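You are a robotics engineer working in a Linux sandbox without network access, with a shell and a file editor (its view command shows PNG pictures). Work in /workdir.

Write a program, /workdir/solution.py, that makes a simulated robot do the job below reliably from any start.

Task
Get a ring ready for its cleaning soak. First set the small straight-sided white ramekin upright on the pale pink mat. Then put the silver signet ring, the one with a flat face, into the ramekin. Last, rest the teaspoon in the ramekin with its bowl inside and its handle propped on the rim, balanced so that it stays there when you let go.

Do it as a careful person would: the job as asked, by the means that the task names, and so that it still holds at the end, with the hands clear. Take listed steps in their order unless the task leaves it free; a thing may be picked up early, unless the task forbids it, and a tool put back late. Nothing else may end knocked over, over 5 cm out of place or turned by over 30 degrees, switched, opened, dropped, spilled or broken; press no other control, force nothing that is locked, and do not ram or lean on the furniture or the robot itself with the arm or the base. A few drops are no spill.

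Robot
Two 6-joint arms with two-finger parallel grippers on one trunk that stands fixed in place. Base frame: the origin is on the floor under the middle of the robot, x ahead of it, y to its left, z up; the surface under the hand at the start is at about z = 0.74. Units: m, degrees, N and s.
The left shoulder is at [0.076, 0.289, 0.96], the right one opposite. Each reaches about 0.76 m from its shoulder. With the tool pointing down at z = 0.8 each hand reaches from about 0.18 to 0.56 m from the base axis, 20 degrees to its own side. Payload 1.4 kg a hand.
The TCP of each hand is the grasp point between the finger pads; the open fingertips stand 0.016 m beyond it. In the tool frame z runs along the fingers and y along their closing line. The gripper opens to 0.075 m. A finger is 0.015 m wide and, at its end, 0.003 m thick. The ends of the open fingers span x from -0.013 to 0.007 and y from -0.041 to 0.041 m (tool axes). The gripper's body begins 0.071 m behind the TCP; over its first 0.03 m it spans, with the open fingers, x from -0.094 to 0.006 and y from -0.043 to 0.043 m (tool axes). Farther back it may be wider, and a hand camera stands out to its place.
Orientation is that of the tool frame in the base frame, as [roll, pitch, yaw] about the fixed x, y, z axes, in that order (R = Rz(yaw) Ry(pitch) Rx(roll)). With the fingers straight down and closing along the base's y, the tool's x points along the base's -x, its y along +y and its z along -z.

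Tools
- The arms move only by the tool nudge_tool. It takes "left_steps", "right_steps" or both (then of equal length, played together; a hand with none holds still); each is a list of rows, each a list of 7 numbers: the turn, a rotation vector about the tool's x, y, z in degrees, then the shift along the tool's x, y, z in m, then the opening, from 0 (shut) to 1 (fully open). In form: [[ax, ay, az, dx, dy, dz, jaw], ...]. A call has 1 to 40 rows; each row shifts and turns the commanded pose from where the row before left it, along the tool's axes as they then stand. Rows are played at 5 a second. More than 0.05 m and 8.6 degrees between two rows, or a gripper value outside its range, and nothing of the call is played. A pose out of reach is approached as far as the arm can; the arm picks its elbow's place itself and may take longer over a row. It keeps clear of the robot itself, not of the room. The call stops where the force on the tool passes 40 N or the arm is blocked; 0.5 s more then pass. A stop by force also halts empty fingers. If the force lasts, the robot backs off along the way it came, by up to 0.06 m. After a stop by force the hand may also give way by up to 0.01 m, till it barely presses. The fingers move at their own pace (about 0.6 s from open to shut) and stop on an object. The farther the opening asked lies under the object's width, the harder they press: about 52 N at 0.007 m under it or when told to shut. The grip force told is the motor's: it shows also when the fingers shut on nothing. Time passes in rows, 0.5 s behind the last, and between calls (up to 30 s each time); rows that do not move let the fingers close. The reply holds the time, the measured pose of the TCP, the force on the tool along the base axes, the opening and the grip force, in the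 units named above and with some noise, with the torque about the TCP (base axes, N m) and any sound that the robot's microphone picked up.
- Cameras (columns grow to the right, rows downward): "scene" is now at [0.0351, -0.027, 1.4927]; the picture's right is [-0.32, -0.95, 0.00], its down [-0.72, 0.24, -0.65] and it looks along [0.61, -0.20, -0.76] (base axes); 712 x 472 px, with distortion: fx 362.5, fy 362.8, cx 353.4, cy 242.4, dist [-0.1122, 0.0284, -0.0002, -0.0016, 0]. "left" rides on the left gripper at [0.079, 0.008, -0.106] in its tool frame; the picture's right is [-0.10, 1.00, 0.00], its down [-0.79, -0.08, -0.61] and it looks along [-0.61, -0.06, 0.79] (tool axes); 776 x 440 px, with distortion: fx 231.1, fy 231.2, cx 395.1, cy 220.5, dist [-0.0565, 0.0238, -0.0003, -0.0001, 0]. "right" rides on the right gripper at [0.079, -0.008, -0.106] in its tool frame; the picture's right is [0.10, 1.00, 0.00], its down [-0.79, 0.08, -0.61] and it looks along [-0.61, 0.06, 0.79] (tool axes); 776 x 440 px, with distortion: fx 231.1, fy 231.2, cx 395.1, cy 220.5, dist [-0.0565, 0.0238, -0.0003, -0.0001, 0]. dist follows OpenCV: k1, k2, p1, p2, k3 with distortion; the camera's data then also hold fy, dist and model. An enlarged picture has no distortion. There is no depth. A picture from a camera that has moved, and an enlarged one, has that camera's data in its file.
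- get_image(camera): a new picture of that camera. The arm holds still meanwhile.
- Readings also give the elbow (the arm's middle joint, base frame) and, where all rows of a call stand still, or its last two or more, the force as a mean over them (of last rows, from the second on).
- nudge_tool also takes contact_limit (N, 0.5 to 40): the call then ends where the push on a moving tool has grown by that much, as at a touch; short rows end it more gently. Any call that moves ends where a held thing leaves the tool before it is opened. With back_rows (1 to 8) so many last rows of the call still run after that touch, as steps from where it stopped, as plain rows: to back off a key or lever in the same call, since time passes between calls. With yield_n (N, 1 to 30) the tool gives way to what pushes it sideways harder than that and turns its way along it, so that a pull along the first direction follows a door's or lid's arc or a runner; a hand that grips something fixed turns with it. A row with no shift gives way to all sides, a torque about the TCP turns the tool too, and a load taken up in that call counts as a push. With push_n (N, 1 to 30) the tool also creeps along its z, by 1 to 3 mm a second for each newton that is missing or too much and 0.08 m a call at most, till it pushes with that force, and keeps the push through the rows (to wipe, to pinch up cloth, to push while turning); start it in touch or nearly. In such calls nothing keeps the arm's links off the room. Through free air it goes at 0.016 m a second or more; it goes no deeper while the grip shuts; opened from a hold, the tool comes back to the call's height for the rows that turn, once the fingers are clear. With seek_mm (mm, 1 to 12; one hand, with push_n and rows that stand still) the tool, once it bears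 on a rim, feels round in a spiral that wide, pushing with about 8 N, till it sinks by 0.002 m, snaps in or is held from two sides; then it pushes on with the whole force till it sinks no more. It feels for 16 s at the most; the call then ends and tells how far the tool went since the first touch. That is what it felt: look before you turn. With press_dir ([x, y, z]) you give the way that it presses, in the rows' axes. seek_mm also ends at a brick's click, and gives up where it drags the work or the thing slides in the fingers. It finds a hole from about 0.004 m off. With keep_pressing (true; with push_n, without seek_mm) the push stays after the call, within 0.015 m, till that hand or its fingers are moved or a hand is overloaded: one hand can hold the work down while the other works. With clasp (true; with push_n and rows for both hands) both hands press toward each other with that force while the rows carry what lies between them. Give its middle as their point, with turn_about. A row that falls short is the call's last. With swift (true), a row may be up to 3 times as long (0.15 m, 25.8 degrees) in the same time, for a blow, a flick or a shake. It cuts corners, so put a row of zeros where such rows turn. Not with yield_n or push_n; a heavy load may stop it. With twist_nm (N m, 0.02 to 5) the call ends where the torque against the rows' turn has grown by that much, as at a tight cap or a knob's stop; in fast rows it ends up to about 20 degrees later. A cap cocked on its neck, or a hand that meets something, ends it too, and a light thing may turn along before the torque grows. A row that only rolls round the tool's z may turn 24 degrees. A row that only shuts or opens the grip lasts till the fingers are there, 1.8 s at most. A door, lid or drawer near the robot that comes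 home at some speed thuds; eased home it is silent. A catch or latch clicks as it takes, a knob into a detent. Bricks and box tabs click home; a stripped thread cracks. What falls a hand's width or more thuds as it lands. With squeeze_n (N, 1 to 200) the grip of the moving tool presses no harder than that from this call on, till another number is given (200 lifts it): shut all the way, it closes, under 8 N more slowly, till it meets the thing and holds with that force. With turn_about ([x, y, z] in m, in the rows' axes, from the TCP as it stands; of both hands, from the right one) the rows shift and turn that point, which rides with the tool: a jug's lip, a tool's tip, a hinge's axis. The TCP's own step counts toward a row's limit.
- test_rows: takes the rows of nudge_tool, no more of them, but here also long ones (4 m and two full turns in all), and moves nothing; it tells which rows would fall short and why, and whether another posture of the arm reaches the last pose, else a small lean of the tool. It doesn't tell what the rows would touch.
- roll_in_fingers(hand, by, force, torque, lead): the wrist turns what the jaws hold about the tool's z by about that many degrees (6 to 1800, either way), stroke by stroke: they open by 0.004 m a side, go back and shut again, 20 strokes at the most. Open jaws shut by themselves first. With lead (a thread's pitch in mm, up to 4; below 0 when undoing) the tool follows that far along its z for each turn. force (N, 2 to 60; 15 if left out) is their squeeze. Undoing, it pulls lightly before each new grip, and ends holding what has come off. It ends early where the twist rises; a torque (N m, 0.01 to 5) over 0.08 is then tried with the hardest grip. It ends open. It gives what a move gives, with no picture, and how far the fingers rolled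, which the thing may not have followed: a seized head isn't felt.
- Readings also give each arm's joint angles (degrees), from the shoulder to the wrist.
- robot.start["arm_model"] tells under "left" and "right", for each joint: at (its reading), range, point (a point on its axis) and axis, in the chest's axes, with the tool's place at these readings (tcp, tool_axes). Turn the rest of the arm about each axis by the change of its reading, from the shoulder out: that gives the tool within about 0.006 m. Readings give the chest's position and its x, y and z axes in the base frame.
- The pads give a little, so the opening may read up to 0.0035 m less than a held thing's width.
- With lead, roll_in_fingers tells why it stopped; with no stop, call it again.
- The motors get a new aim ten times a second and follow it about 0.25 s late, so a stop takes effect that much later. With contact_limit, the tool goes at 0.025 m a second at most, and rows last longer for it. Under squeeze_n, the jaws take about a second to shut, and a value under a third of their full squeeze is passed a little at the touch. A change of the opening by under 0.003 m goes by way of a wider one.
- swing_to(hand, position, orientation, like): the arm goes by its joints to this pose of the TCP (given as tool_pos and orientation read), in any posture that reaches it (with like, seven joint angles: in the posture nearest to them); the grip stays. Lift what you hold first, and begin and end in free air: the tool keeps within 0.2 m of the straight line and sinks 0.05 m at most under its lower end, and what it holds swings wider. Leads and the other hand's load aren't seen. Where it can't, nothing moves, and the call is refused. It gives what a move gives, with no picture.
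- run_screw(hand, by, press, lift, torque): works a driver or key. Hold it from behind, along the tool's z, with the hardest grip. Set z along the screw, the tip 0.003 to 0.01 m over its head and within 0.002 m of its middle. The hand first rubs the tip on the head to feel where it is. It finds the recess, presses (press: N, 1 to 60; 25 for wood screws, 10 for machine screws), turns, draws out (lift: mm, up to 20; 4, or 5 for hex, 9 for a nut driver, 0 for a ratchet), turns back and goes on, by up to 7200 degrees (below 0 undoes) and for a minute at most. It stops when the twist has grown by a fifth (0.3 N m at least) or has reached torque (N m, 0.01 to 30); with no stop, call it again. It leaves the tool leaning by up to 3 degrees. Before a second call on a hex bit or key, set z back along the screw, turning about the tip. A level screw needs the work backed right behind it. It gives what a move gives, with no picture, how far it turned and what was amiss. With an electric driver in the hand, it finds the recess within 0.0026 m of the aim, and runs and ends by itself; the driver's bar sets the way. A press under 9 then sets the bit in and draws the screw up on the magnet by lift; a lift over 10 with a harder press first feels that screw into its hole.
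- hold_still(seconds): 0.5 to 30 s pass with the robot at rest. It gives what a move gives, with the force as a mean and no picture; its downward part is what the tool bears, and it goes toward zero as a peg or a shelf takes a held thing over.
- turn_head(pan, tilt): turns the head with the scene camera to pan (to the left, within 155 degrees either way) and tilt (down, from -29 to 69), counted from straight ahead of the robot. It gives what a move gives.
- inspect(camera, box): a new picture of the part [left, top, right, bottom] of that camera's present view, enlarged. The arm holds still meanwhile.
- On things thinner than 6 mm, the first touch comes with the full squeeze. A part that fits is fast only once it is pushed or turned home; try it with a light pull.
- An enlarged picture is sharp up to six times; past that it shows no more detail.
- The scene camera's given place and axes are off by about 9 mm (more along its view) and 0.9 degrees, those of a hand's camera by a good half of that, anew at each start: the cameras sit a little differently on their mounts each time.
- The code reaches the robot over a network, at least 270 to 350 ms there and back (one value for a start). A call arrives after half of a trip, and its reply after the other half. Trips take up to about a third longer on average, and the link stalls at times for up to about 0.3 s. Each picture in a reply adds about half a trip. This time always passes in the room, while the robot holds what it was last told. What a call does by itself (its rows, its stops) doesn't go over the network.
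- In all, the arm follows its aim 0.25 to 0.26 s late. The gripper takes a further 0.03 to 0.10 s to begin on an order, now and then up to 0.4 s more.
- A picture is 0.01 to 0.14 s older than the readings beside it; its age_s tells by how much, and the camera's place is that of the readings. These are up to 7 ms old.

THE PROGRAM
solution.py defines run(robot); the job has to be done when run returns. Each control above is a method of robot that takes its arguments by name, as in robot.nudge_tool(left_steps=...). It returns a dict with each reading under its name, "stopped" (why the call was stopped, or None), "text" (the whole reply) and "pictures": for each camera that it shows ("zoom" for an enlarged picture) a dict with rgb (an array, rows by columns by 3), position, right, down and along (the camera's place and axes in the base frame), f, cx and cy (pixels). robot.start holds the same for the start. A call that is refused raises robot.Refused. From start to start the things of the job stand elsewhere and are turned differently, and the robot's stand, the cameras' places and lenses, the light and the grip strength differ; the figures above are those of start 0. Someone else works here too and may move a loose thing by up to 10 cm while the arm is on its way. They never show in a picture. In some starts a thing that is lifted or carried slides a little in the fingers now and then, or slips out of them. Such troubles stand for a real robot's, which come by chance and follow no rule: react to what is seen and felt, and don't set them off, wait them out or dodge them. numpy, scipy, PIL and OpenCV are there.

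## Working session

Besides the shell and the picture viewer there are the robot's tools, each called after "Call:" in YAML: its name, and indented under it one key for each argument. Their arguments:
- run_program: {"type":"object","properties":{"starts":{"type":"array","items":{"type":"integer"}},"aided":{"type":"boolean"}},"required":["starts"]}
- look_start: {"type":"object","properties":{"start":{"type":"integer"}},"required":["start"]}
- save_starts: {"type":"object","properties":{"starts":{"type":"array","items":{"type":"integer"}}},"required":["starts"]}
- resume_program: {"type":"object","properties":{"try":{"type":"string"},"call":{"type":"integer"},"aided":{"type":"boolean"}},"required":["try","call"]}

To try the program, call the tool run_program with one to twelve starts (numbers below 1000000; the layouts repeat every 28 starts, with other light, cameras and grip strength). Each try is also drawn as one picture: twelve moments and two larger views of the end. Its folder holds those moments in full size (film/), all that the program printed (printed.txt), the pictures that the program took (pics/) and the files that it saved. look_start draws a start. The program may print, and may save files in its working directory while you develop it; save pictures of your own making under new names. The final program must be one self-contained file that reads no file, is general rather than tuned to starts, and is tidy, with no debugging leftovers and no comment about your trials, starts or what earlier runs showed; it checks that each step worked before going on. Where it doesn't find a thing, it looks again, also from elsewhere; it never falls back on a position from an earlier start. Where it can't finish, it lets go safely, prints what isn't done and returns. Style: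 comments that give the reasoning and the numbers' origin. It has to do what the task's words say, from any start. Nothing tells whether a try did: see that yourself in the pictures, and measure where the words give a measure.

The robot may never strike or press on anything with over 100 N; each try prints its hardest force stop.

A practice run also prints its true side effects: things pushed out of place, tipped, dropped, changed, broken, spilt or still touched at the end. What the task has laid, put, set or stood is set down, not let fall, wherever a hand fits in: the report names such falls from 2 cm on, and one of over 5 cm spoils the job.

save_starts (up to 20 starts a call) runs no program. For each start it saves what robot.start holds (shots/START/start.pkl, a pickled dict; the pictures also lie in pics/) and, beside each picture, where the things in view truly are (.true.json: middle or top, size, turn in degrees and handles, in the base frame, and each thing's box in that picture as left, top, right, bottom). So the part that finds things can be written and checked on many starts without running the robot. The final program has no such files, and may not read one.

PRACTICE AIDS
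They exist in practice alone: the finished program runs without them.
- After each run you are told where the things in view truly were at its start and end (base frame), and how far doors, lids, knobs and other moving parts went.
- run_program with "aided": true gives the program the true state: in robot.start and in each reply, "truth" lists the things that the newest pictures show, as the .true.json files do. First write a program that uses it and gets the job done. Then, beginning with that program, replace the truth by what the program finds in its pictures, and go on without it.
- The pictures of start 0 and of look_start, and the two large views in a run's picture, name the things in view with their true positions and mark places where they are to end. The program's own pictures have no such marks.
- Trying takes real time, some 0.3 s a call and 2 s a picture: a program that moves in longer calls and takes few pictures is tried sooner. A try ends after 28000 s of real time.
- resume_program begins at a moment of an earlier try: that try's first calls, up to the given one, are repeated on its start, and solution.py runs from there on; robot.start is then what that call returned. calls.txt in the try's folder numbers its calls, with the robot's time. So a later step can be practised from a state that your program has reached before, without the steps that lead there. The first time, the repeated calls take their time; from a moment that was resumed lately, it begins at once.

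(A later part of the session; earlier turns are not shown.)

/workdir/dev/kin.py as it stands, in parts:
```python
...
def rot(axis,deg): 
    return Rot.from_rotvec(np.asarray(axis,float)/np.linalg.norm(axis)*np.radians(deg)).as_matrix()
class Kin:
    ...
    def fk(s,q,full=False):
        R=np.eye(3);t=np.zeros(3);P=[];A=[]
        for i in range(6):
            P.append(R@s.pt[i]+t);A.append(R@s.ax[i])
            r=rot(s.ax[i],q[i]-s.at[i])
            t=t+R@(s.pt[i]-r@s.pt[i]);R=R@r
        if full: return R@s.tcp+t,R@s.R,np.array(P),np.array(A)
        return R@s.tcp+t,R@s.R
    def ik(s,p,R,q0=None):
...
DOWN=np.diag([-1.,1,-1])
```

```bash
cd /workdir/runs/003_start3; ls . pics film; cut -c1-420 printed.txt | grep -v "^\[{" | head -120; cat calls.txt | head -50
```

```text
.:
calls.txt
film
film.png
pics
printed.txt
solution.py

film:
00_0s.png
01_5s.png
02_5s.png
03_9s.png
04_14s.png
05_19s.png
06_19s.png
07_25s.png
08_30s.png
09_35s.png
10_35s.png
11_37s.png

pics:
000_left.json
000_left.png
000_right.json
000_right.png
000_scene.json
000_scene.png
009_scene.json
009_scene.png
010_zoom.json
010_zoom.png
011_zoom.json
011_zoom.png
012_zoom.json
012_zoom.png
014_left.json
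014_left.png
015_zoom.json
015_zoom.png
030_left.json
030_left.png
031_zoom.json
031_zoom.png
/workdir/runs/003_start3 True 3.13.15 (main, Aug  5 2026, 12:25:43) [GCC 15.3.0]
['Refused', '_answer', '_n', 'start']
<class 'list'> {'bead dish': {'name': 'bead dish', 'centre': [0.343, 0.054, 0.763], 'size': [0.075, 0.073, 0.035], 'yaw': -61.0, 'tilt': 2, 'foot_top_z': [0.743, 0.782]}, 'pink bead mat': {'name': 'pink bead mat', 'centre': [0.388, -0.248, 0.742], 'size': [0.325, 0.275, 0.004], 'yaw': 89.0, 'tilt': 0, 'foot_top_z': [0.74, 0.744]}, 'silver signet ring': {'name': 'silver signet ring', 'centre': [0.385, 0.119, 0.748], '
time: 0.9
left_tool_pos: [0.2964, 0.15, 0.9706]
left_orientation: [-179.4, -0.2, 179.8]
left_ft_force: [0.1, 0.1, 0.0]
left_mean force: [0.03, -0.05, 0.07]
left_ft_torque: [-0.01, 0.0, -0.01]
left_gripper_width: 0.075
left_grip_force: 0.1
left_joint angles: [27.9, 9.9, 0.0, 96.0, 74.0, 89.4, 27.7]
left_elbow: [0.1183, 0.2696, 1.2214]
right_tool_pos: [0.3198, -0.0973, 0.9706]
right_orientation: [-179.8, 0.3, -179.8]
right_ft_force: [0.3, 0.0, 0.0]
right_mean force: [0.01, -0.49, -0.11]
right_ft_torque: [-0.01, 0.0, -0.04]
right_gripper_width: 0.075
right_grip_force: 0.1
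right_joint angles: [33.9, 20.5, 0.0, 82.3, 77.0, 90.3, 33.7]
right_elbow: [0.1539, -0.2403, 1.2096]
left joints allow a turn about the tool's z of: [150.0, -90.0]
chest position: [0.0001, -0.0002, 0.9601]
chest axes: [[1.0, 0.0, 0.0], [0.0, 1.0, 0.0], [0.0, 0.0, 1.0]]
head pan, tilt: [-11.9, 59.8]
dict_keys(['stopped', 'text', 'time', 'left_tool_pos', 'left_orientation', 'left_ft_force', 'left_mean force', 'left_ft_torque', 'left_gripper_width', 'left_grip_force', 'left_joint angles', 'left_elbow', 'right_tool_pos', 'right_orientation', 'right_ft_force', 'right_mean force', 'right_ft_torque', 'right_gripper_width', 'right_grip_force', 'right_joint angles', 'right_elbow', "left joints allow a turn about the too
zero 1.9 None [0.2964, 0.1499, 0.9706] [-179.4, -0.2, 179.8] [-1.3, 0.2, 0.3] 0.075 [27.9, 9.9, 0.0, 96.0, 74.0, 89.4, 27.7] []
zero 3.0 None [0.2964, 0.1499, 0.9706] [-179.4, -0.2, 179.8] [-0.9, 0.4, -0.8] 0.075 [27.9, 9.9, 0.0, 96.0, 74.0, 89.4, 27.7] []
zero 4.0 None [0.2964, 0.1499, 0.9706] [-179.4, -0.2, 179.8] [0.4, -0.3, 0.5] 0.075 [27.9, 9.9, 0.0, 96.0, 74.0, 89.4, 27.7] []
time: 5.4
left_tool_pos: [0.2232, 0.2994, 0.9807]
left_orientation: [179.8, 0.3, -179.7]
left_ft_force: [3.7, -0.4, 2.4]
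left_ft_torque: [0.02, -0.03, 0.04]
left_gripper_width: 0.075
left_grip_force: 0.0
left_joint angles: [0.3, -14.5, 0.0, 117.0, 77.2, 90.2, 0.6]
left_elbow: [0.0157, 0.301, 1.2172]
right_tool_pos: [0.3197, -0.0972, 0.9706]
right_orientation: [-179.8, 0.3, -179.8]
right_ft_force: [-0.2, 0.0, -0.1]
right_ft_torque: [-0.02, 0.01, -0.03]
right_gripper_width: 0.075
right_grip_force: 0.0
right_joint angles: [33.9, 20.5, 0.0, 82.3, 77.0, 90.3, 33.7]
right_elbow: [0.1539, -0.2403, 1.2096]
chest position: [0.0001, -0.0002, 0.9601]
chest axes: [[1.0, 0.0001, 0.0], [-0.0001, 1.0, 0.0], [0.0, 0.0, 1.0]]
head pan, tilt: [-11.9, 59.8]
sw 6.9 None [0.1722, -0.199, 0.9811] [-179.9, 0.1, -140.5] [0.7, -1.0, 0.3] 0.075 [41.5, -17.1, 0.0, 118.7, 78.2, 90.1, 2.0] []
time: 8.3
left_tool_pos: [0.2225, 0.2994, 0.9802]
left_orientation: [179.8, 0.1, -179.8]
left_ft_force: [2.1, -1.1, 0.8]
left_ft_torque: [0.01, -0.03, 0.02]
left_gripper_width: 0.075
left_grip_force: 0.1
left_joint angles: [0.3, -14.5, 0.0, 117.1, 77.3, 90.2, 0.5]
left_elbow: [0.0157, 0.301, 1.2172]
right_tool_pos: [0.1721, -0.1991, 0.9811]
right_orientation: [-179.9, 0.1, -140.5]
right_ft_force: [1.6, 0.2, 2.4]
right_ft_torque: [-0.02, 0.0, -0.01]
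right_gripper_width: 0.075
right_grip_force: 0.0
right_joint angles: [41.5, -17.1, 0.0, 118.8, 78.2, 90.1, 2.0]
right_elbow: [0.0163, -0.335, 1.2117]
chest position: [0.0001, -0.0002, 0.9601]
chest axes: [[1.0, 0.0, 0.0], [0.0, 1.0, 0.0], [0.0, 0.0, 1.0]]
head pan, tilt: [0.0, 60.1] dict_keys([])
taken dict_keys(['stopped', 'text', 'taken', 'truth', 'pictures'])
{'position': array([0.0284, 0.    , 1.476 ]), 'right': array([-4.e-04, -1.e+00,  0.e+00]), 'down': array([-8.666e-01,  4.000e-04, -4.990e-01]), 'along': array([ 4.990e-01, -2.000e-04, -8.666e-01]), 'f': 1962.6, 'cx': 495.2, 'cy': 25.9, 'age_s': 0.035, 'rgb': (475, 712, 3)}
{'position': array([0.0284, 0.    , 1.476 ]), 'right': array([-4.e-04, -1.e+00,  0.e+00]), 'down': array([-8.666e-01,  4.000e-04, -4.990e-01]), 'along': array([ 4.990e-01, -2.000e-04, -8.666e-01]), 'f': 1956.6, 'cx': 649.2, 'cy': 108.6, 'age_s': 0.035, 'rgb': (475, 712, 3)}
{'position': array([0.0284, 0.    , 1.476 ]), 'right': array([-4.e-04, -1.e+00,  0.e+00]), 'down': array([-8.666e-01,  4.000e-04, -4.990e-01]), 'along': array([ 4.990e-01, -2.000e-04, -8.666e-01]), 'f': 1951.4, 'cx': 590.0, 'cy': 505.8, 'age_s': 0.048, 'rgb': (475, 712, 3)}
5.84 times; it has an f, cx and cy of its own [{'name': 'bead dish', 'centre': [0.343, 0.054, 0.763], 'size': [0.075, 0.073, 0.035], 'yaw': -61.0, 'tilt': 2, 'foot_top_z': [0.743, 0.782]}, {'name': 'pink bead mat', 'centre': [0.388, -0.248, 0.742], 'size': [0.325, 0.275, 0.004], 'yaw': 89.0, 'tilt': 0, 'foot_top_z': [0.74, 0.744]}, {'name': 'silver signet ring', 'centre': [0.385, 0.119, 0.748], 'size': [0.029, 0.028,
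sw 12.0 None [0.4188, 0.1214, 0.8613] [-179.7, 0.1, 165.1] [-9.4, 4.4, -0.9] 0.075 [25.2, 42.1, 0.0, 74.0, 63.7, 89.8, 10.3] []
{'position': array([0.3438, 0.149 , 0.9671]), 'right': array([ 0.3512,  0.9363, -0.0044]), 'down': array([ 0.7374, -0.2737,  0.6176]), 'along': array([ 0.577 , -0.2201, -0.7865]), 'f': 496.1, 'cx': 376.8, 'cy': 355.6, 'age_s': 0.031, 'rgb': (443, 776, 3)}
zero 14.0 None [0.4198, 0.1203, 0.8622] [-179.7, 0.3, 165.0] [-5.3, 1.5, -0.8] 0.075 [25.3, 42.1, 0.0, 73.8, 63.7, 89.7, 10.3] []
zero 15.1 None [0.4198, 0.1203, 0.8622] [-179.7, 0.3, 165.0] [-4.2, 2.4, -0.8] 0.075 [25.3, 42.1, 0.0, 73.8, 63.7, 89.7, 10.3] []
3mm 16.2 None [0.4201, 0.1203, 0.8615] [-179.7, 0.3, 165.1] [-8.3, 3.5, -0.1] 0.075 [25.3, 42.2, 0.0, 73.8, 63.6, 89.8, 10.4] []
3mm 17.3 None [0.4201, 0.1199, 0.8581] [-179.7, 0.2, 165.0] [-1.8, 0.6, 0.2] 0.075 [25.4, 42.7, 0.0, 73.8, 63.3, 89.8, 10.4] []
3mm 18.3 None [0.4221, 0.1191, 0.8564] [-179.6, 0.7, 165.0] [3.3, -2.2, 1.8] 0.075 [25.3, 42.7, 0.0, 74.0, 62.5, 89.8, 10.4] []
3mm 19.4 None [0.4222, 0.1178, 0.8528] [-179.6, 0.6, 164.9] [-0.7, 0.2, 1.6] 0.075 [25.5, 43.2, 0.0, 74.2, 62.0, 89.8, 10.4] []
-3mm 20.4 None [0.4212, 0.119, 0.8522] [-179.7, 0.4, 165.0] [1.3, 0.0, 0.4] 0.075 [25.4, 43.1, 0.0, 74.4, 62.1, 89.8, 10.4] []
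-3mm 21.4 None [0.4187, 0.1201, 0.8527] [-179.8, -0.3, 165.0] [-4.1, 1.5, 0.2] 0.075 [25.4, 43.1, 0.0, 74.3, 62.8, 89.8, 10.4] []
-3mm 22.5 None [0.4184, 0.1203, 0.8546] [-179.8, -0.4, 165.0] [-3.2, 1.1, -0.5] 0.075 [25.4, 43.1, 0.0, 74.0, 63.2, 89.8, 10.4] []
-3mm 23.5 None [0.418, 0.1206, 0.8559] [-179.9, -0.6, 165.0] [-2.4, 1.6, -1.9] 0.075 [25.4, 43.1, 0.0, 73.7, 63.7, 89.8, 10.4] []
sw 24.9 None [0.598, 0.1186, 0.8449] [-179.8, 25.1, 164.9] [-5.1, 1.7, -0.1] 0.075 [18.8, 62.2, 0.0, 42.0, 50.8, 91.4, 3.4] []
{'position': array([0.4867, 0.1571, 0.9068]), 'right': array([0.344 , 0.9382, 0.0388]), 'down': array([ 0.4174, -0.1898,  0.8887]), 'along': array([ 0.8411, -0.2895, -0.4569]), 'f': 496.1, 'cx': 376.8, 'cy': 355.6, 'age_s': 0.048, 'rgb': (443, 776, 3)}
zero 26.9 None [0.5982, 0.1189, 0.845] [-179.8, 25.1, 165.0] [-6.9, 1.5, 0.0] 0.075 [18.7, 62.2, 0.0, 41.9, 50.8, 91.4, 3.4] []
zero 28.0 None [0.5983, 0.1189, 0.8449] [-179.8, 25.1, 165.0] [-6.8, 2.7, -0.4] 0.075 [18.7, 62.2, 0.0, 41.9, 50.8, 91.4, 3.4] []
3mm 29.0 None [0.5995, 0.1181, 0.8415] [-179.8, 25.0, 165.0] [-9.6, 2.6, -0.7] 0.075 [18.8, 63.0, 0.0, 41.2, 50.8, 91.4, 3.4] []
3mm 30.2 None [0.6003, 0.1192, 0.8406] [-179.8, 25.1, 165.1] [-14.6, 4.9, 0.3] 0.075 [18.7, 63.2, 0.0, 41.2, 50.6, 91.4, 3.4] []
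3mm 31.2 None [0.6018, 0.1178, 0.8367] [-179.8, 25.1, 165.0] [-12.2, 3.0, -0.4] 0.075 [18.7, 64.0, 0.0, 40.5, 50.4, 91.4, 3.4] []
3mm 32.3 None [0.6021, 0.1176, 0.834] [-179.8, 25.0, 165.0] [-9.4, 3.1, -0.7] 0.075 [18.7, 64.4, 0.0, 40.3, 50.4, 91.4, 3.4] []
-3mm 33.3 None [0.604, 0.1173, 0.8371] [-179.8, 25.5, 165.0] [-6.3, 2.3, -0.1] 0.075 [18.7, 64.4, 0.0, 39.7, 50.5, 91.4, 3.4] []
-3mm 34.4 None [0.6037, 0.1173, 0.8373] [-179.8, 25.4, 165.0] [1.6, -0.8, 0.2] 0.075 [18.7, 64.3, 0.0, 39.7, 50.5, 91.4, 3.4] []
-3mm 35.5 None [0.5981, 0.1195, 0.8294] [-179.8, 24.1, 165.0] [-7.0, 3.1, -1.1] 0.075 [18.7, 64.3, 0.0, 41.2, 50.4, 91.3, 3.4] []
-3mm 36.6 None [0.597, 0.1189, 0.8307] [-179.9, 23.8, 164.9] [-9.6, 4.1, -3.1] 0.075 [18.8, 64.3, 0.0, 41.0, 51.0, 91.4, 3.4] []
left hand would fall short: row 1 (row 1: the arm can't take that pose from this posture; short by 0.285 m and 0.0 degrees; no clear posture reaches the last pose from here)
1 0.9 s nudge_tool
2 1.9 s nudge_tool
3 3.0 s nudge_tool
4 4.0 s nudge_tool
5 5.4 s swing_to
6 6.9 s swing_to
7 8.3 s turn_head
8 8.6 s get_image
9 9.2 s inspect
10 9.7 s inspect
11 10.1 s inspect
12 12.0 s swing_to
13 12.3 s get_image
14 12.8 s inspect
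15 14.0 s nudge_tool
16 15.1 s nudge_tool
17 16.2 s nudge_tool
18 17.3 s nudge_tool
19 18.3 s nudge_tool
20 19.4 s nudge_tool
21 20.4 s nudge_tool
22 21.4 s nudge_tool
23 22.5 s nudge_tool
24 23.5 s nudge_tool
25 24.9 s swing_to
26 25.2 s get_image
27 25.7 s inspect
28 26.9 s nudge_tool
29 28.0 s nudge_tool
30 29.0 s nudge_tool
31 30.2 s nudge_tool
32 31.2 s nudge_tool
33 32.3 s nudge_tool
34 33.3 s nudge_tool
35 34.4 s nudge_tool
36 35.5 s nudge_tool
37 36.6 s nudge_tool
38 36.9 s test_rows
```

```bash
cd /workdir/runs/003_start3/pics; python3 -c "
import cv2,numpy as np
f=lambda n:cv2.resize(cv2.imread(n+'.png'),(712,472))
cv2.imwrite('/workdir/v/a.jpg',np.vstack([np.hstack([f('009_scene'),f('010_zoom')]),np.hstack([f('011_zoom'),f('012_zoom')])]),[1,93])
f=lambda n:cv2.imread(n+'.png')[:440]
cv2.imwrite('/workdir/v/b.jpg',np.vstack([np.hstack([f('014_left'),f('015_zoom')]),np.hstack([f('030_left'),f('031_zoom')])]),[1,93])
"
```

```text
(no output)
```

View /workdir/v/a.jpg

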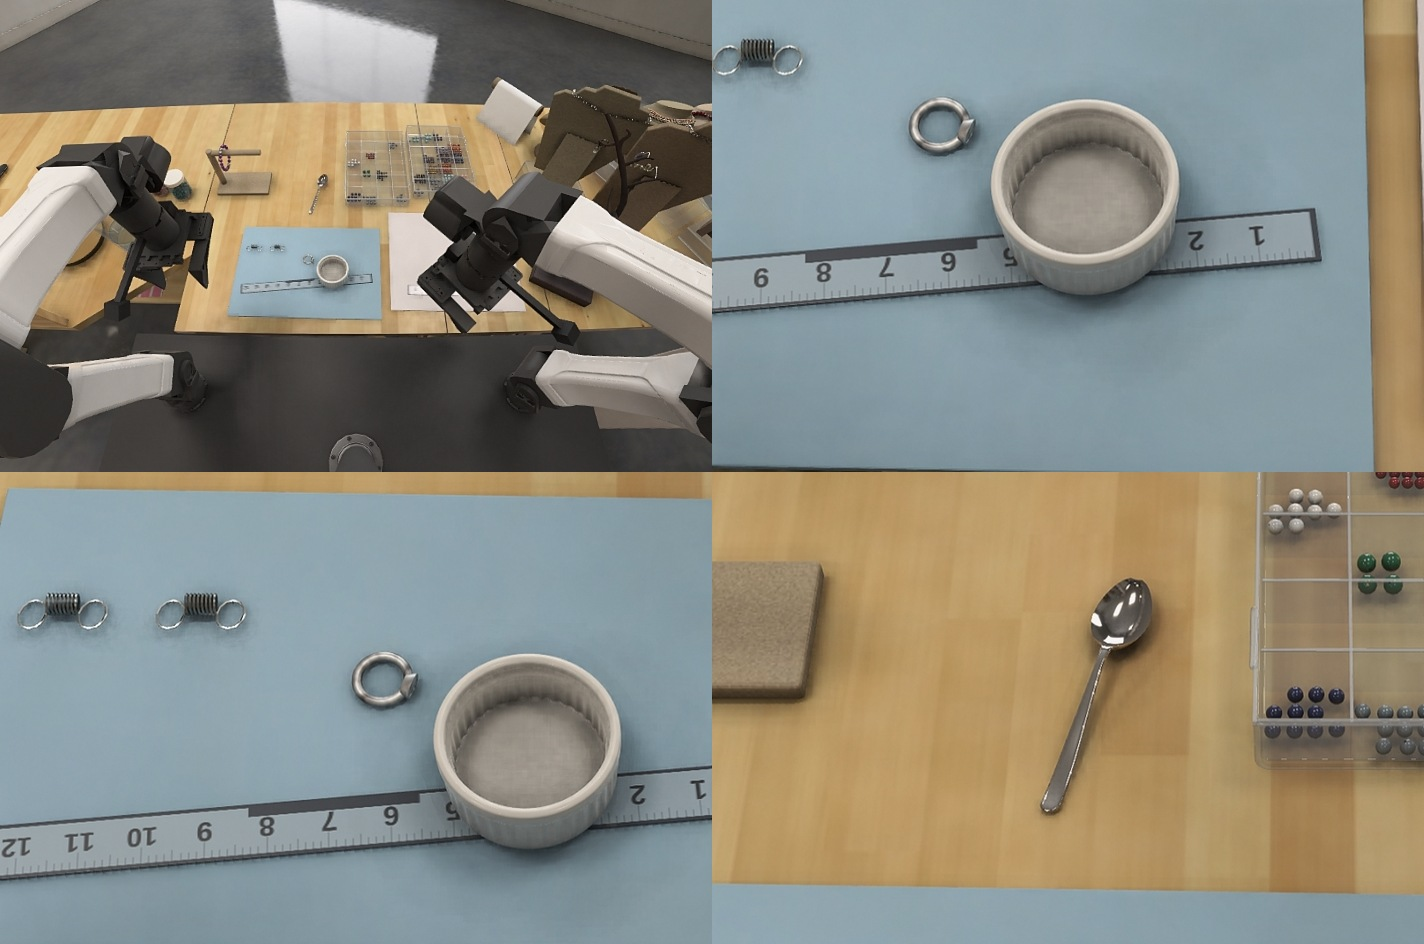

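View /workdir/v/b.jpg

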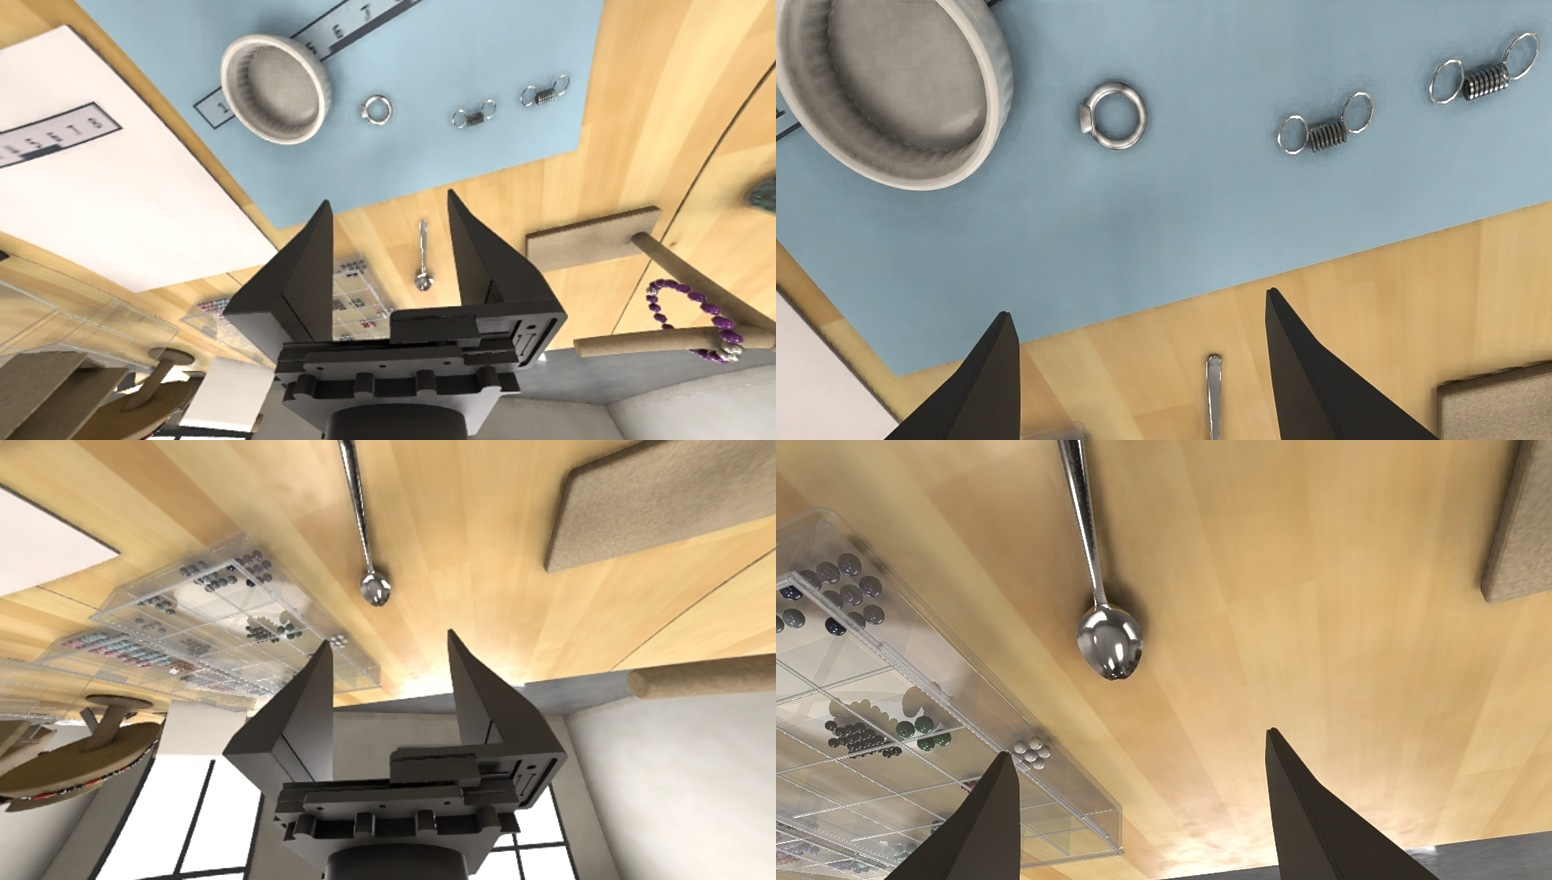

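```bash
cd /workdir; cat > dev/base.py <<'E'
import os, sys, pickle, numpy as np
from scipy.spatial.transform import Rotation as Rot
sys.path.insert(0,'/workdir/dev')
from kin import *
np.set_printoptions(precision=4,suppress=True,linewidth=170)
def eul(R): return Rot.from_matrix(R).as_euler('xyz',degrees=True).tolist()
def mat(e): return Rot.from_euler('xyz',e,degrees=True).as_matrix()
def rv(R): return Rot.from_matrix(R).as_rotvec(degrees=True)
def proj(p,X):
    d=np.array(X)-p['position']; x,y=d@p['right']/(d@p['along']),d@p['down']/(d@p['along'])
    k=p.get('dist',[0,0]); r=x*x+y*y; s=1+k[0]*r+k[1]*r*r
    return np.stack([p['cx']+p['f']*x*s,p['cy']+p['f']*y*s],-1)
def att(az,tilt,roll=0): return rot([0,0,1],az)@rot([0,1,0],-tilt)@DOWN@rot([0,0,1],roll)
class Arm:
    def __init__(s,robot,side):
        s.robot=robot;s.side=side;s.kin=Kin(robot.start,side);s.take(robot.start);s.cp,s.cR=s.p,s.R;s.jaw=1
    def take(s,r):
        s.r=r;s.p=np.array(r[s.side+'_tool_pos']);s.R=mat(r[s.side+'_orientation']);s.q=np.array(r[s.side+'_joint angles'])[[0,1,3,4,5,6]]
        s.F=np.array(r[s.side+'_ft_force']);s.w=r[s.side+'_gripper_width'];return r
    def swing(s,p,R):
        s.take(s.robot.swing_to(hand=s.side,position=list(map(float,p)),orientation=eul(R)));s.cp,s.cR=np.array(p,float),R
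    def rows(s,p,R,step=0.02,turn=6,jaw=None):
        p=np.array(p,float);d=p-s.cp;w=rv(s.cR.T@R);n=max(1,int(np.ceil(max(np.linalg.norm(d)/step,np.linalg.norm(w)/turn))))
        out=[]
        if jaw is not None: s.jaw=jaw
        for i in range(n):
            out.append([*(w/n),*(s.cR.T@d/n),s.jaw]);s.cR=s.cR@Rot.from_rotvec(w/n,degrees=True).as_matrix()
        s.cp=p;return [list(map(float,r)) for r in out]
    def play(s,rows,**k): return s.take(s.robot.nudge_tool(**{s.side+'_steps':rows},**k))
    def go(s,p,R=None,step=0.02,jaw=None,**k): return s.play(s.rows(p,s.cR if R is None else R,step,jaw=jaw),**k)
E
cat > solution.py <<'E'
import sys; sys.path.insert(0,'/workdir/dev')
from base import *
def run(robot):
    T={t['name']:t for t in robot.start['truth']}
    L,R=Arm(robot,'left'),Arm(robot,'right')
    L.swing([0.22,0.3,0.98],DOWN)
    rng=np.random.default_rng(0); log=[]
    for A,p,Rr in ((R,[0.4,-0.15,0.86],att(20,10)),(L,[0.6,0.15,0.84],att(-15,25))):
        A.swing(p,Rr)
        q0,e=A.kin.ik(A.cp,A.cR,A.q); q=q0.copy()
        print(A.side,q0,A.q,A.kin.fk(A.q)[0]-A.p)
        log.append((A.side,q.copy(),A.q.copy(),A.p,A.R,A.cp,A.cR,A.r))
        seq=[0.25]*10+[-0.25]*14+[2,0,-2,2,-1,-1,1.5,-3,3,0.5,0.5,-1.5]
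        for d in seq:
            q=q+d*np.array([1,1,-1,1,1,1])
            A.go(*A.kin.fk(q))
            log.append((A.side,q.copy(),A.q.copy(),A.p,A.R,A.cp,A.cR,A.r))
            print(d,q-A.q,A.F)
        if A is R: R.swing([0.2,-0.22,0.98],att(30,0))
    pickle.dump(log,open('log.pkl','wb'))
E
```

```text
(no output)
```

Call:
run_program:
  starts: [3,31]
  aided: true

```text
start 3: the program ran to its end; ended at 82 s after 76 calls; force stops 0; side effects: none; picture: runs/004_start3/film.png
truly, at the start (base frame, m): bead dish middle [0.343, 0.054, 0.763], turned -61.0 degrees; pink bead mat middle [0.388, -0.248, 0.742], turned 89.0 degrees; silver signet ring middle [0.385, 0.119, 0.748], turned -108.0 degrees; bead spoon middle [0.591, 0.106, 0.747], turned -15.0 degrees; long ruler middle [0.32, 0.118, 0.745], turned 95.0 degrees; blue bead mat middle [0.358, 0.118, 0.742], turned 89.0 degrees; spring bead stopper middle [0.417, 0.2, 0.749], turned 90.0 degrees; short ruler middle [0.3, -0.235, 0.745], turned 88.0 degrees; spring bead stopper middle [0.417, 0.26, 0.749], turned 90.0 degrees; silver loop earring middle [0.403, -0.406, 1.122], turned 90.0 degrees; silver disc earring middle [0.369, -0.459, 1.134], turned 90.0 degrees; purple bracelet middle [0.63, 0.345, 0.852], turned 90.0 degrees; far bead box lid middle [0.679, -0.06, 0.778], turned to -0.0 degrees (shut 0.0, open 115.0); wire script pendant middle [0.366, -0.481, 1.108], turned 90.0 degrees; far bead box middle [0.679, -0.059, 0.758], turned 90.0 degrees; bracelet arm middle [0.63, 0.32, 0.81], turned 90.0 degrees
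truly, at the end (base frame, m): bead dish middle [0.343, 0.054, 0.763], turned -61.0 degrees; pink bead mat middle [0.388, -0.248, 0.742], turned 89.0 degrees; silver signet ring middle [0.385, 0.119, 0.748], turned -108.0 degrees; bead spoon middle [0.591, 0.106, 0.747], turned -15.0 degrees; bracelet arm middle [0.63, 0.32, 0.81], turned 90.0 degrees; spring bead stopper middle [0.417, 0.2, 0.749], turned 90.0 degrees; spring bead stopper middle [0.417, 0.26, 0.749], turned 90.0 degrees; far bead box lid middle [0.679, -0.06, 0.778], turned to -0.0 degrees (shut 0.0, open 115.0); far bead box middle [0.679, -0.059, 0.758], turned 90.0 degrees; short ruler middle [0.3, -0.235, 0.745], turned 88.0 degrees; blue bead mat middle [0.358, 0.118, 0.742], turned 89.0 degrees; long ruler middle [0.32, 0.118, 0.745], turned 95.0 degrees; silver loop earring middle [0.403, -0.406, 1.122], turned 90.0 degrees; silver disc earring middle [0.369, -0.459, 1.134], turned 90.0 degrees; wire script pendant middle [0.366, -0.481, 1.108], turned 90.0 degrees; teal jar cap middle [0.6, 0.5, 0.809], turned 90.0 degrees
truly, parts that move: far bead box lid turns from 0 (shut) to 115 (open) degrees: -0 at the start, -0 to -0 on the way, -0 at the end; rear top drawer slides from 0 (shut) to 305 (open) mm: 0 at the start, 0 to 0 on the way, 0 at the end; near bead box lid turns from 0 (shut) to 115 (open) degrees: -0 at the start, -0 to -0 on the way, -0 at the end
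 0.656  -0.3452  0.4056  0.0233  0.0767] [ 1.7 -0.6  0.6]
0.25 [ 0.0992  0.506   0.0048 -0.1444  0.0733  0.2267] [-7.3  2.   1.1]
0.25 [ 0.3492  0.756  -0.2452  0.1056  0.3233  0.4767] [-6.1  2.4  1.7]
0.25 [ 0.2992  0.806  -0.3952  0.2556  0.0733  0.3267] [-14.1   5.3  -0.6]
0.25 [ 0.3492  0.756  -0.2452  0.3056  0.3233  0.3767] [-1.1  0.4  1.9]
0.25 [ 0.2992  0.406   0.2048 -0.2444  0.1733  0.1267] [-8.   2.3 -1.2]
0.25 [ 0.2492  0.656  -0.0452  0.1056  0.3233  0.1767] [-1.9  1.4  0.4]
0.25 [ 0.2992  0.306   0.2048 -0.2444  0.3733  0.3267] [-13.5   4.7  -1. ]
0.25 [0.3492 0.456  0.2548 0.0056 0.6233 0.5767] [-7.4  2.8  1. ]
-0.25 [ 0.1992  0.206   0.5048 -0.2444  0.3733  0.3267] [-7.7  3.9 -0.5]
-0.25 [-0.0508  0.056  -0.0452  0.2056  0.2233  0.0767] [-4.6  2.   0.3]
-0.25 [-0.1008 -0.294   0.3048 -0.2444 -0.0267 -0.1733] [-5.1  0.7 -1.1]
-0.25 [-0.3508 -0.444   0.6548 -0.2944 -0.2767 -0.3233] [11.9 -3.9 -0.4]
-0.25 [-0.3008 -0.694   0.9048 -0.6444 -0.5267 -0.4733] [-1.2  0.4 -0.2]
-0.25 [-0.2508 -0.944   0.6548 -0.3944 -0.2767 -0.2233] [ 4.3 -3.1 -2. ]
-0.25 [-0.1008 -0.894   0.5048 -0.1444 -0.2267 -0.2733] [13.1 -4.5 -0.9]
-0.25 [-0.2508 -1.144   0.6548 -0.3944 -0.3767 -0.4233] [-0.6 -1.4 -2.3]
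-0.25 [-0.2008 -1.394   0.8048 -0.5444 -0.2267 -0.1733] [11.8 -3.8 -1.6]
-0.25 [-0.2508 -0.544  -0.6452  0.4056 -0.3767 -0.3233] [12.6 -3.7 -0.9]
-0.25 [-0.3008 -0.794  -0.3952  0.0556 -0.5267 -0.4733] [ 0.5 -0.6 -1.5]
-0.25 [-0.1508 -1.044   0.5548 -0.5944 -0.2767 -0.2233] [ 7.5 -3.3 -1.5]
-0.25 [-0.2008 -0.594  -0.2952  0.3556 -0.3267 -0.4733] [ 9.7 -3.4  0.3]
-0.25 [-0.2508 -0.844  -0.0452  0.0056 -0.5767 -0.6233] [ 0.4 -1.7 -1.8]
2 [ 0.4492  0.956  -1.1452  0.9056  0.3233  0.2767] [-8.   3.1  0. ]
0 [ 0.4492  0.956  -1.1452  0.9056  0.4233  0.2767] [-6.7  2.   0.2]
-2 [-0.3508 -0.744  -0.5452  0.3056 -0.2767 -0.2233] [13.  -3.2 -1.5]
2 [ 0.3492  0.856  -0.1452 -0.1944  0.3233  0.2767] [-10.7   4.1  -0.4]
-1 [-0.3508 -0.144   0.9548 -0.8944 -0.4767 -0.2233] [ 1.8 -0.1  0.8]
-1 [-0.3508 -1.144   1.3548 -0.9944 -0.4767 -0.3233] [-0.5 -0.3 -0.7]
1.5 [ 0.3492  0.356  -0.3452  0.4056  0.0233  0.2767] [-2.3  1.8 -0.2]
-3 [-0.1508 -1.544   1.0548 -0.9944 -0.3767 -0.3233] [14.1 -3.8 -0.6]
3 [ 0.1492  1.556  -1.9452  1.0056  0.1233  0.3767] [ 1.8 -0.6  0.6]
0.5 [ 0.2492  1.256  -1.2452  0.6056  0.4233  0.2767] [-0.1  1.1  0.1]
0.5 [ 0.1492  1.156  -1.2452  0.5056  0.3233 -0.0233] [-5.7  2.8  0.2]
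-1.5 [-0.4508 -0.244  -0.3452  0.4056 -0.2767 -0.4233] [-2.5 -0.4 -1. ]

start 31: the program ran to its end; ended at 85 s after 76 calls; force stops 0; side effects: none; picture: runs/004_start31/film.png
truly, at the start (base frame, m): bead dish middle [0.343, 0.054, 0.763], turned -61.0 degrees; pink bead mat middle [0.388, -0.248, 0.742], turned 89.0 degrees; silver signet ring middle [0.385, 0.119, 0.748], turned -108.0 degrees; bead spoon middle [0.591, 0.106, 0.747], turned -15.0 degrees; long ruler middle [0.32, 0.118, 0.745], turned 95.0 degrees; blue bead mat middle [0.358, 0.118, 0.742], turned 89.0 degrees; spring bead stopper middle [0.417, 0.2, 0.749], turned 90.0 degrees; spring bead stopper middle [0.417, 0.26, 0.749], turned 90.0 degrees; short ruler middle [0.3, -0.235, 0.745], turned 88.0 degrees; silver loop earring middle [0.403, -0.406, 1.122], turned 90.0 degrees; purple bracelet middle [0.63, 0.345, 0.852], turned 90.0 degrees; silver disc earring middle [0.369, -0.459, 1.134], turned 90.0 degrees; bracelet arm middle [0.63, 0.32, 0.81], turned 90.0 degrees; wire script pendant middle [0.366, -0.481, 1.108], turned 90.0 degrees
truly, at the end (base frame, m): bead dish middle [0.343, 0.054, 0.763], turned -61.0 degrees; pink bead mat middle [0.388, -0.248, 0.742], turned 89.0 degrees; silver signet ring middle [0.385, 0.119, 0.748], turned -108.0 degrees; bead spoon middle [0.591, 0.106, 0.747], turned -15.0 degrees; bracelet arm middle [0.63, 0.32, 0.81], turned 90.0 degrees; purple bracelet middle [0.63, 0.345, 0.852], turned 90.0 degrees; spring bead stopper middle [0.417, 0.2, 0.749], turned 90.0 degrees; spring bead stopper middle [0.417, 0.26, 0.749], turned 90.0 degrees; far bead box lid middle [0.679, -0.06, 0.778], turned to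 -0.0 degrees (shut 0.0, open 115.0); far bead box middle [0.679, -0.059, 0.758], turned 90.0 degrees; short ruler middle [0.3, -0.235, 0.745], turned 88.0 degrees; blue bead mat middle [0.358, 0.118, 0.742], turned 89.0 degrees; long ruler middle [0.32, 0.118, 0.745], turned 95.0 degrees; silver loop earring middle [0.403, -0.406, 1.122], turned 90.0 degrees; silver disc earring middle [0.369, -0.459, 1.134], turned 90.0 degrees; wire script pendant middle [0.366, -0.481, 1.108], turned 90.0 degrees
truly, parts that move: far bead box lid turns from 0 (shut) to 115 (open) degrees: -0 at the start, -0 to -0 on the way, -0 at the end; rear top drawer slides from 0 (shut) to 305 (open) mm: 0 at the start, 0 to 0 on the way, 0 at the end; near bead box lid turns from 0 (shut) to 115 (open) degrees: -0 at the start, -0 to -0 on the way, -0 at the end
0.2628  0.1747  0.4303  0.4034] [ 9.  -1.6  2.1]
0.25 [ 0.2246  0.83   -0.7128  0.5247  0.0803  0.1534] [ 3.5 -0.5  2.7]
0.25 [ 0.3746  0.78   -0.4628 -0.0253  0.4303  0.4034] [-13.5   3.8  -1. ]
0.25 [ 0.2246  0.93   -0.6128  0.3247 -0.0197  0.1534] [-2.2  2.1  0.3]
0.25 [ 0.3746  1.18   -0.8628  0.5747  0.3303  0.3034] [-1.7  1.   2.1]
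0.25 [ 0.2246  0.73   -0.4128  0.2247  0.1803  0.3534] [-10.1   3.1   0. ]
0.25 [ 0.2746  0.98   -0.6628  0.5747  0.4303  0.5034] [-3.9  1.4  0.3]
0.25 [ 0.3246  0.43    0.3872 -0.2753  0.2803  0.3534] [-5.7  2.9  0.4]
0.25 [ 0.2746  0.68   -0.0628  0.1747  0.4303  0.3034] [0.5 0.2 0.7]
-0.25 [ 0.1246  0.53    0.0872 -0.0753  0.2803  0.1534] [ 0.8 -0.6  2.2]
-0.25 [ 0.0746  0.28   -0.5628  0.3747  0.1303 -0.0966] [ 9.6 -3.3 -0.2]
-0.25 [-0.1754  0.03   -0.0128 -0.2753 -0.2197 -0.3466] [-5.5  2.3 -1.5]
-0.25 [-0.3254 -0.22    0.3372 -0.2253 -0.3697 -0.0966] [ 3.2 -2.2 -0.1]
-0.25 [-0.1754 -0.47   -0.0128  0.1247 -0.2197 -0.2466] [ 7.2 -2.9  0.1]
-0.25 [-0.2254 -0.62    0.1372 -0.1253 -0.4697 -0.2966] [ 6.2 -2.3 -0.1]
-0.25 [-0.1754 -0.67   -0.0128  0.0247 -0.2197 -0.0466] [10.8 -4.2  0.4]
-0.25 [-0.3254 -0.92    0.2372 -0.2253 -0.4697 -0.1966] [ 2.5 -1.  -1. ]
-0.25 [-0.2754 -1.17    0.4872 -0.4753 -0.4197 -0.3466] [ 2.8 -0.7 -1.3]
-0.25 [-0.2254 -0.82   -0.0628 -0.0253 -0.2697 -0.1966] [-3.8  0.2 -1.6]
-0.25 [-0.2754 -1.07    0.1872 -0.2753 -0.5197 -0.3466] [-0.6 -0.3 -2.7]
-0.25 [-0.3254 -0.92    0.3372 -0.0253 -0.5697 -0.4966] [ 8.2 -2.7  0.4]
-0.25 [-0.2754 -1.07    0.4872 -0.2753 -0.3197 -0.3466] [ 7.7 -2.9 -0.3]
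-0.25 [-0.3254 -1.32    0.7372 -0.5253 -0.4697 -0.3966] [ 2.7 -1.  -1.3]
2 [ 0.2746  0.48   -0.2628 -0.0253  0.3303  0.2034] [-13.1   5.9  -0.6]
0 [ 0.2746  0.58   -0.2628 -0.0253  0.3303  0.2034] [-7.1  2.2 -1.2]
-2 [-0.3254 -0.82    0.0372 -0.0253 -0.1697 -0.0966] [12.2 -4.8  0.7]
2 [ 0.2746  0.58    0.6372 -0.5253  0.1303  0.2034] [-4.6  1.1  1. ]
-1 [-0.3254 -0.42    1.5372 -1.1253 -0.1697 -0.0966] [ 7.8 -2.4  0.8]
-1 [-0.1254 -1.22    0.9372 -0.8253 -0.4697 -0.3966] [ 0.2 -0.7 -0.9]
1.5 [ 0.4746  0.18   -0.5628  0.3747  0.3303  0.3034] [-11.3   3.3  -1.4]
-3 [-0.0254 -1.32    0.5372 -0.6253 -0.2697 -0.1966] [13.4 -4.  -1.1]
3 [ 0.1746  1.48   -1.4628  0.9747  0.5303  0.2034] [-8.   2.7 -0.4]
0.5 [ 0.2746  0.98   -0.9628  0.3747  0.5303  0.1034] [-7.8  2.3  0. ]
0.5 [ 0.2746  1.08   -0.6628  0.0747  0.3303  0.0034] [-11.6   3.9  -0.9]
-1.5 [-0.3254 -0.42    0.3372 -0.3253 -0.2697 -0.4966] [-9.1  2.9 -0.9]
```

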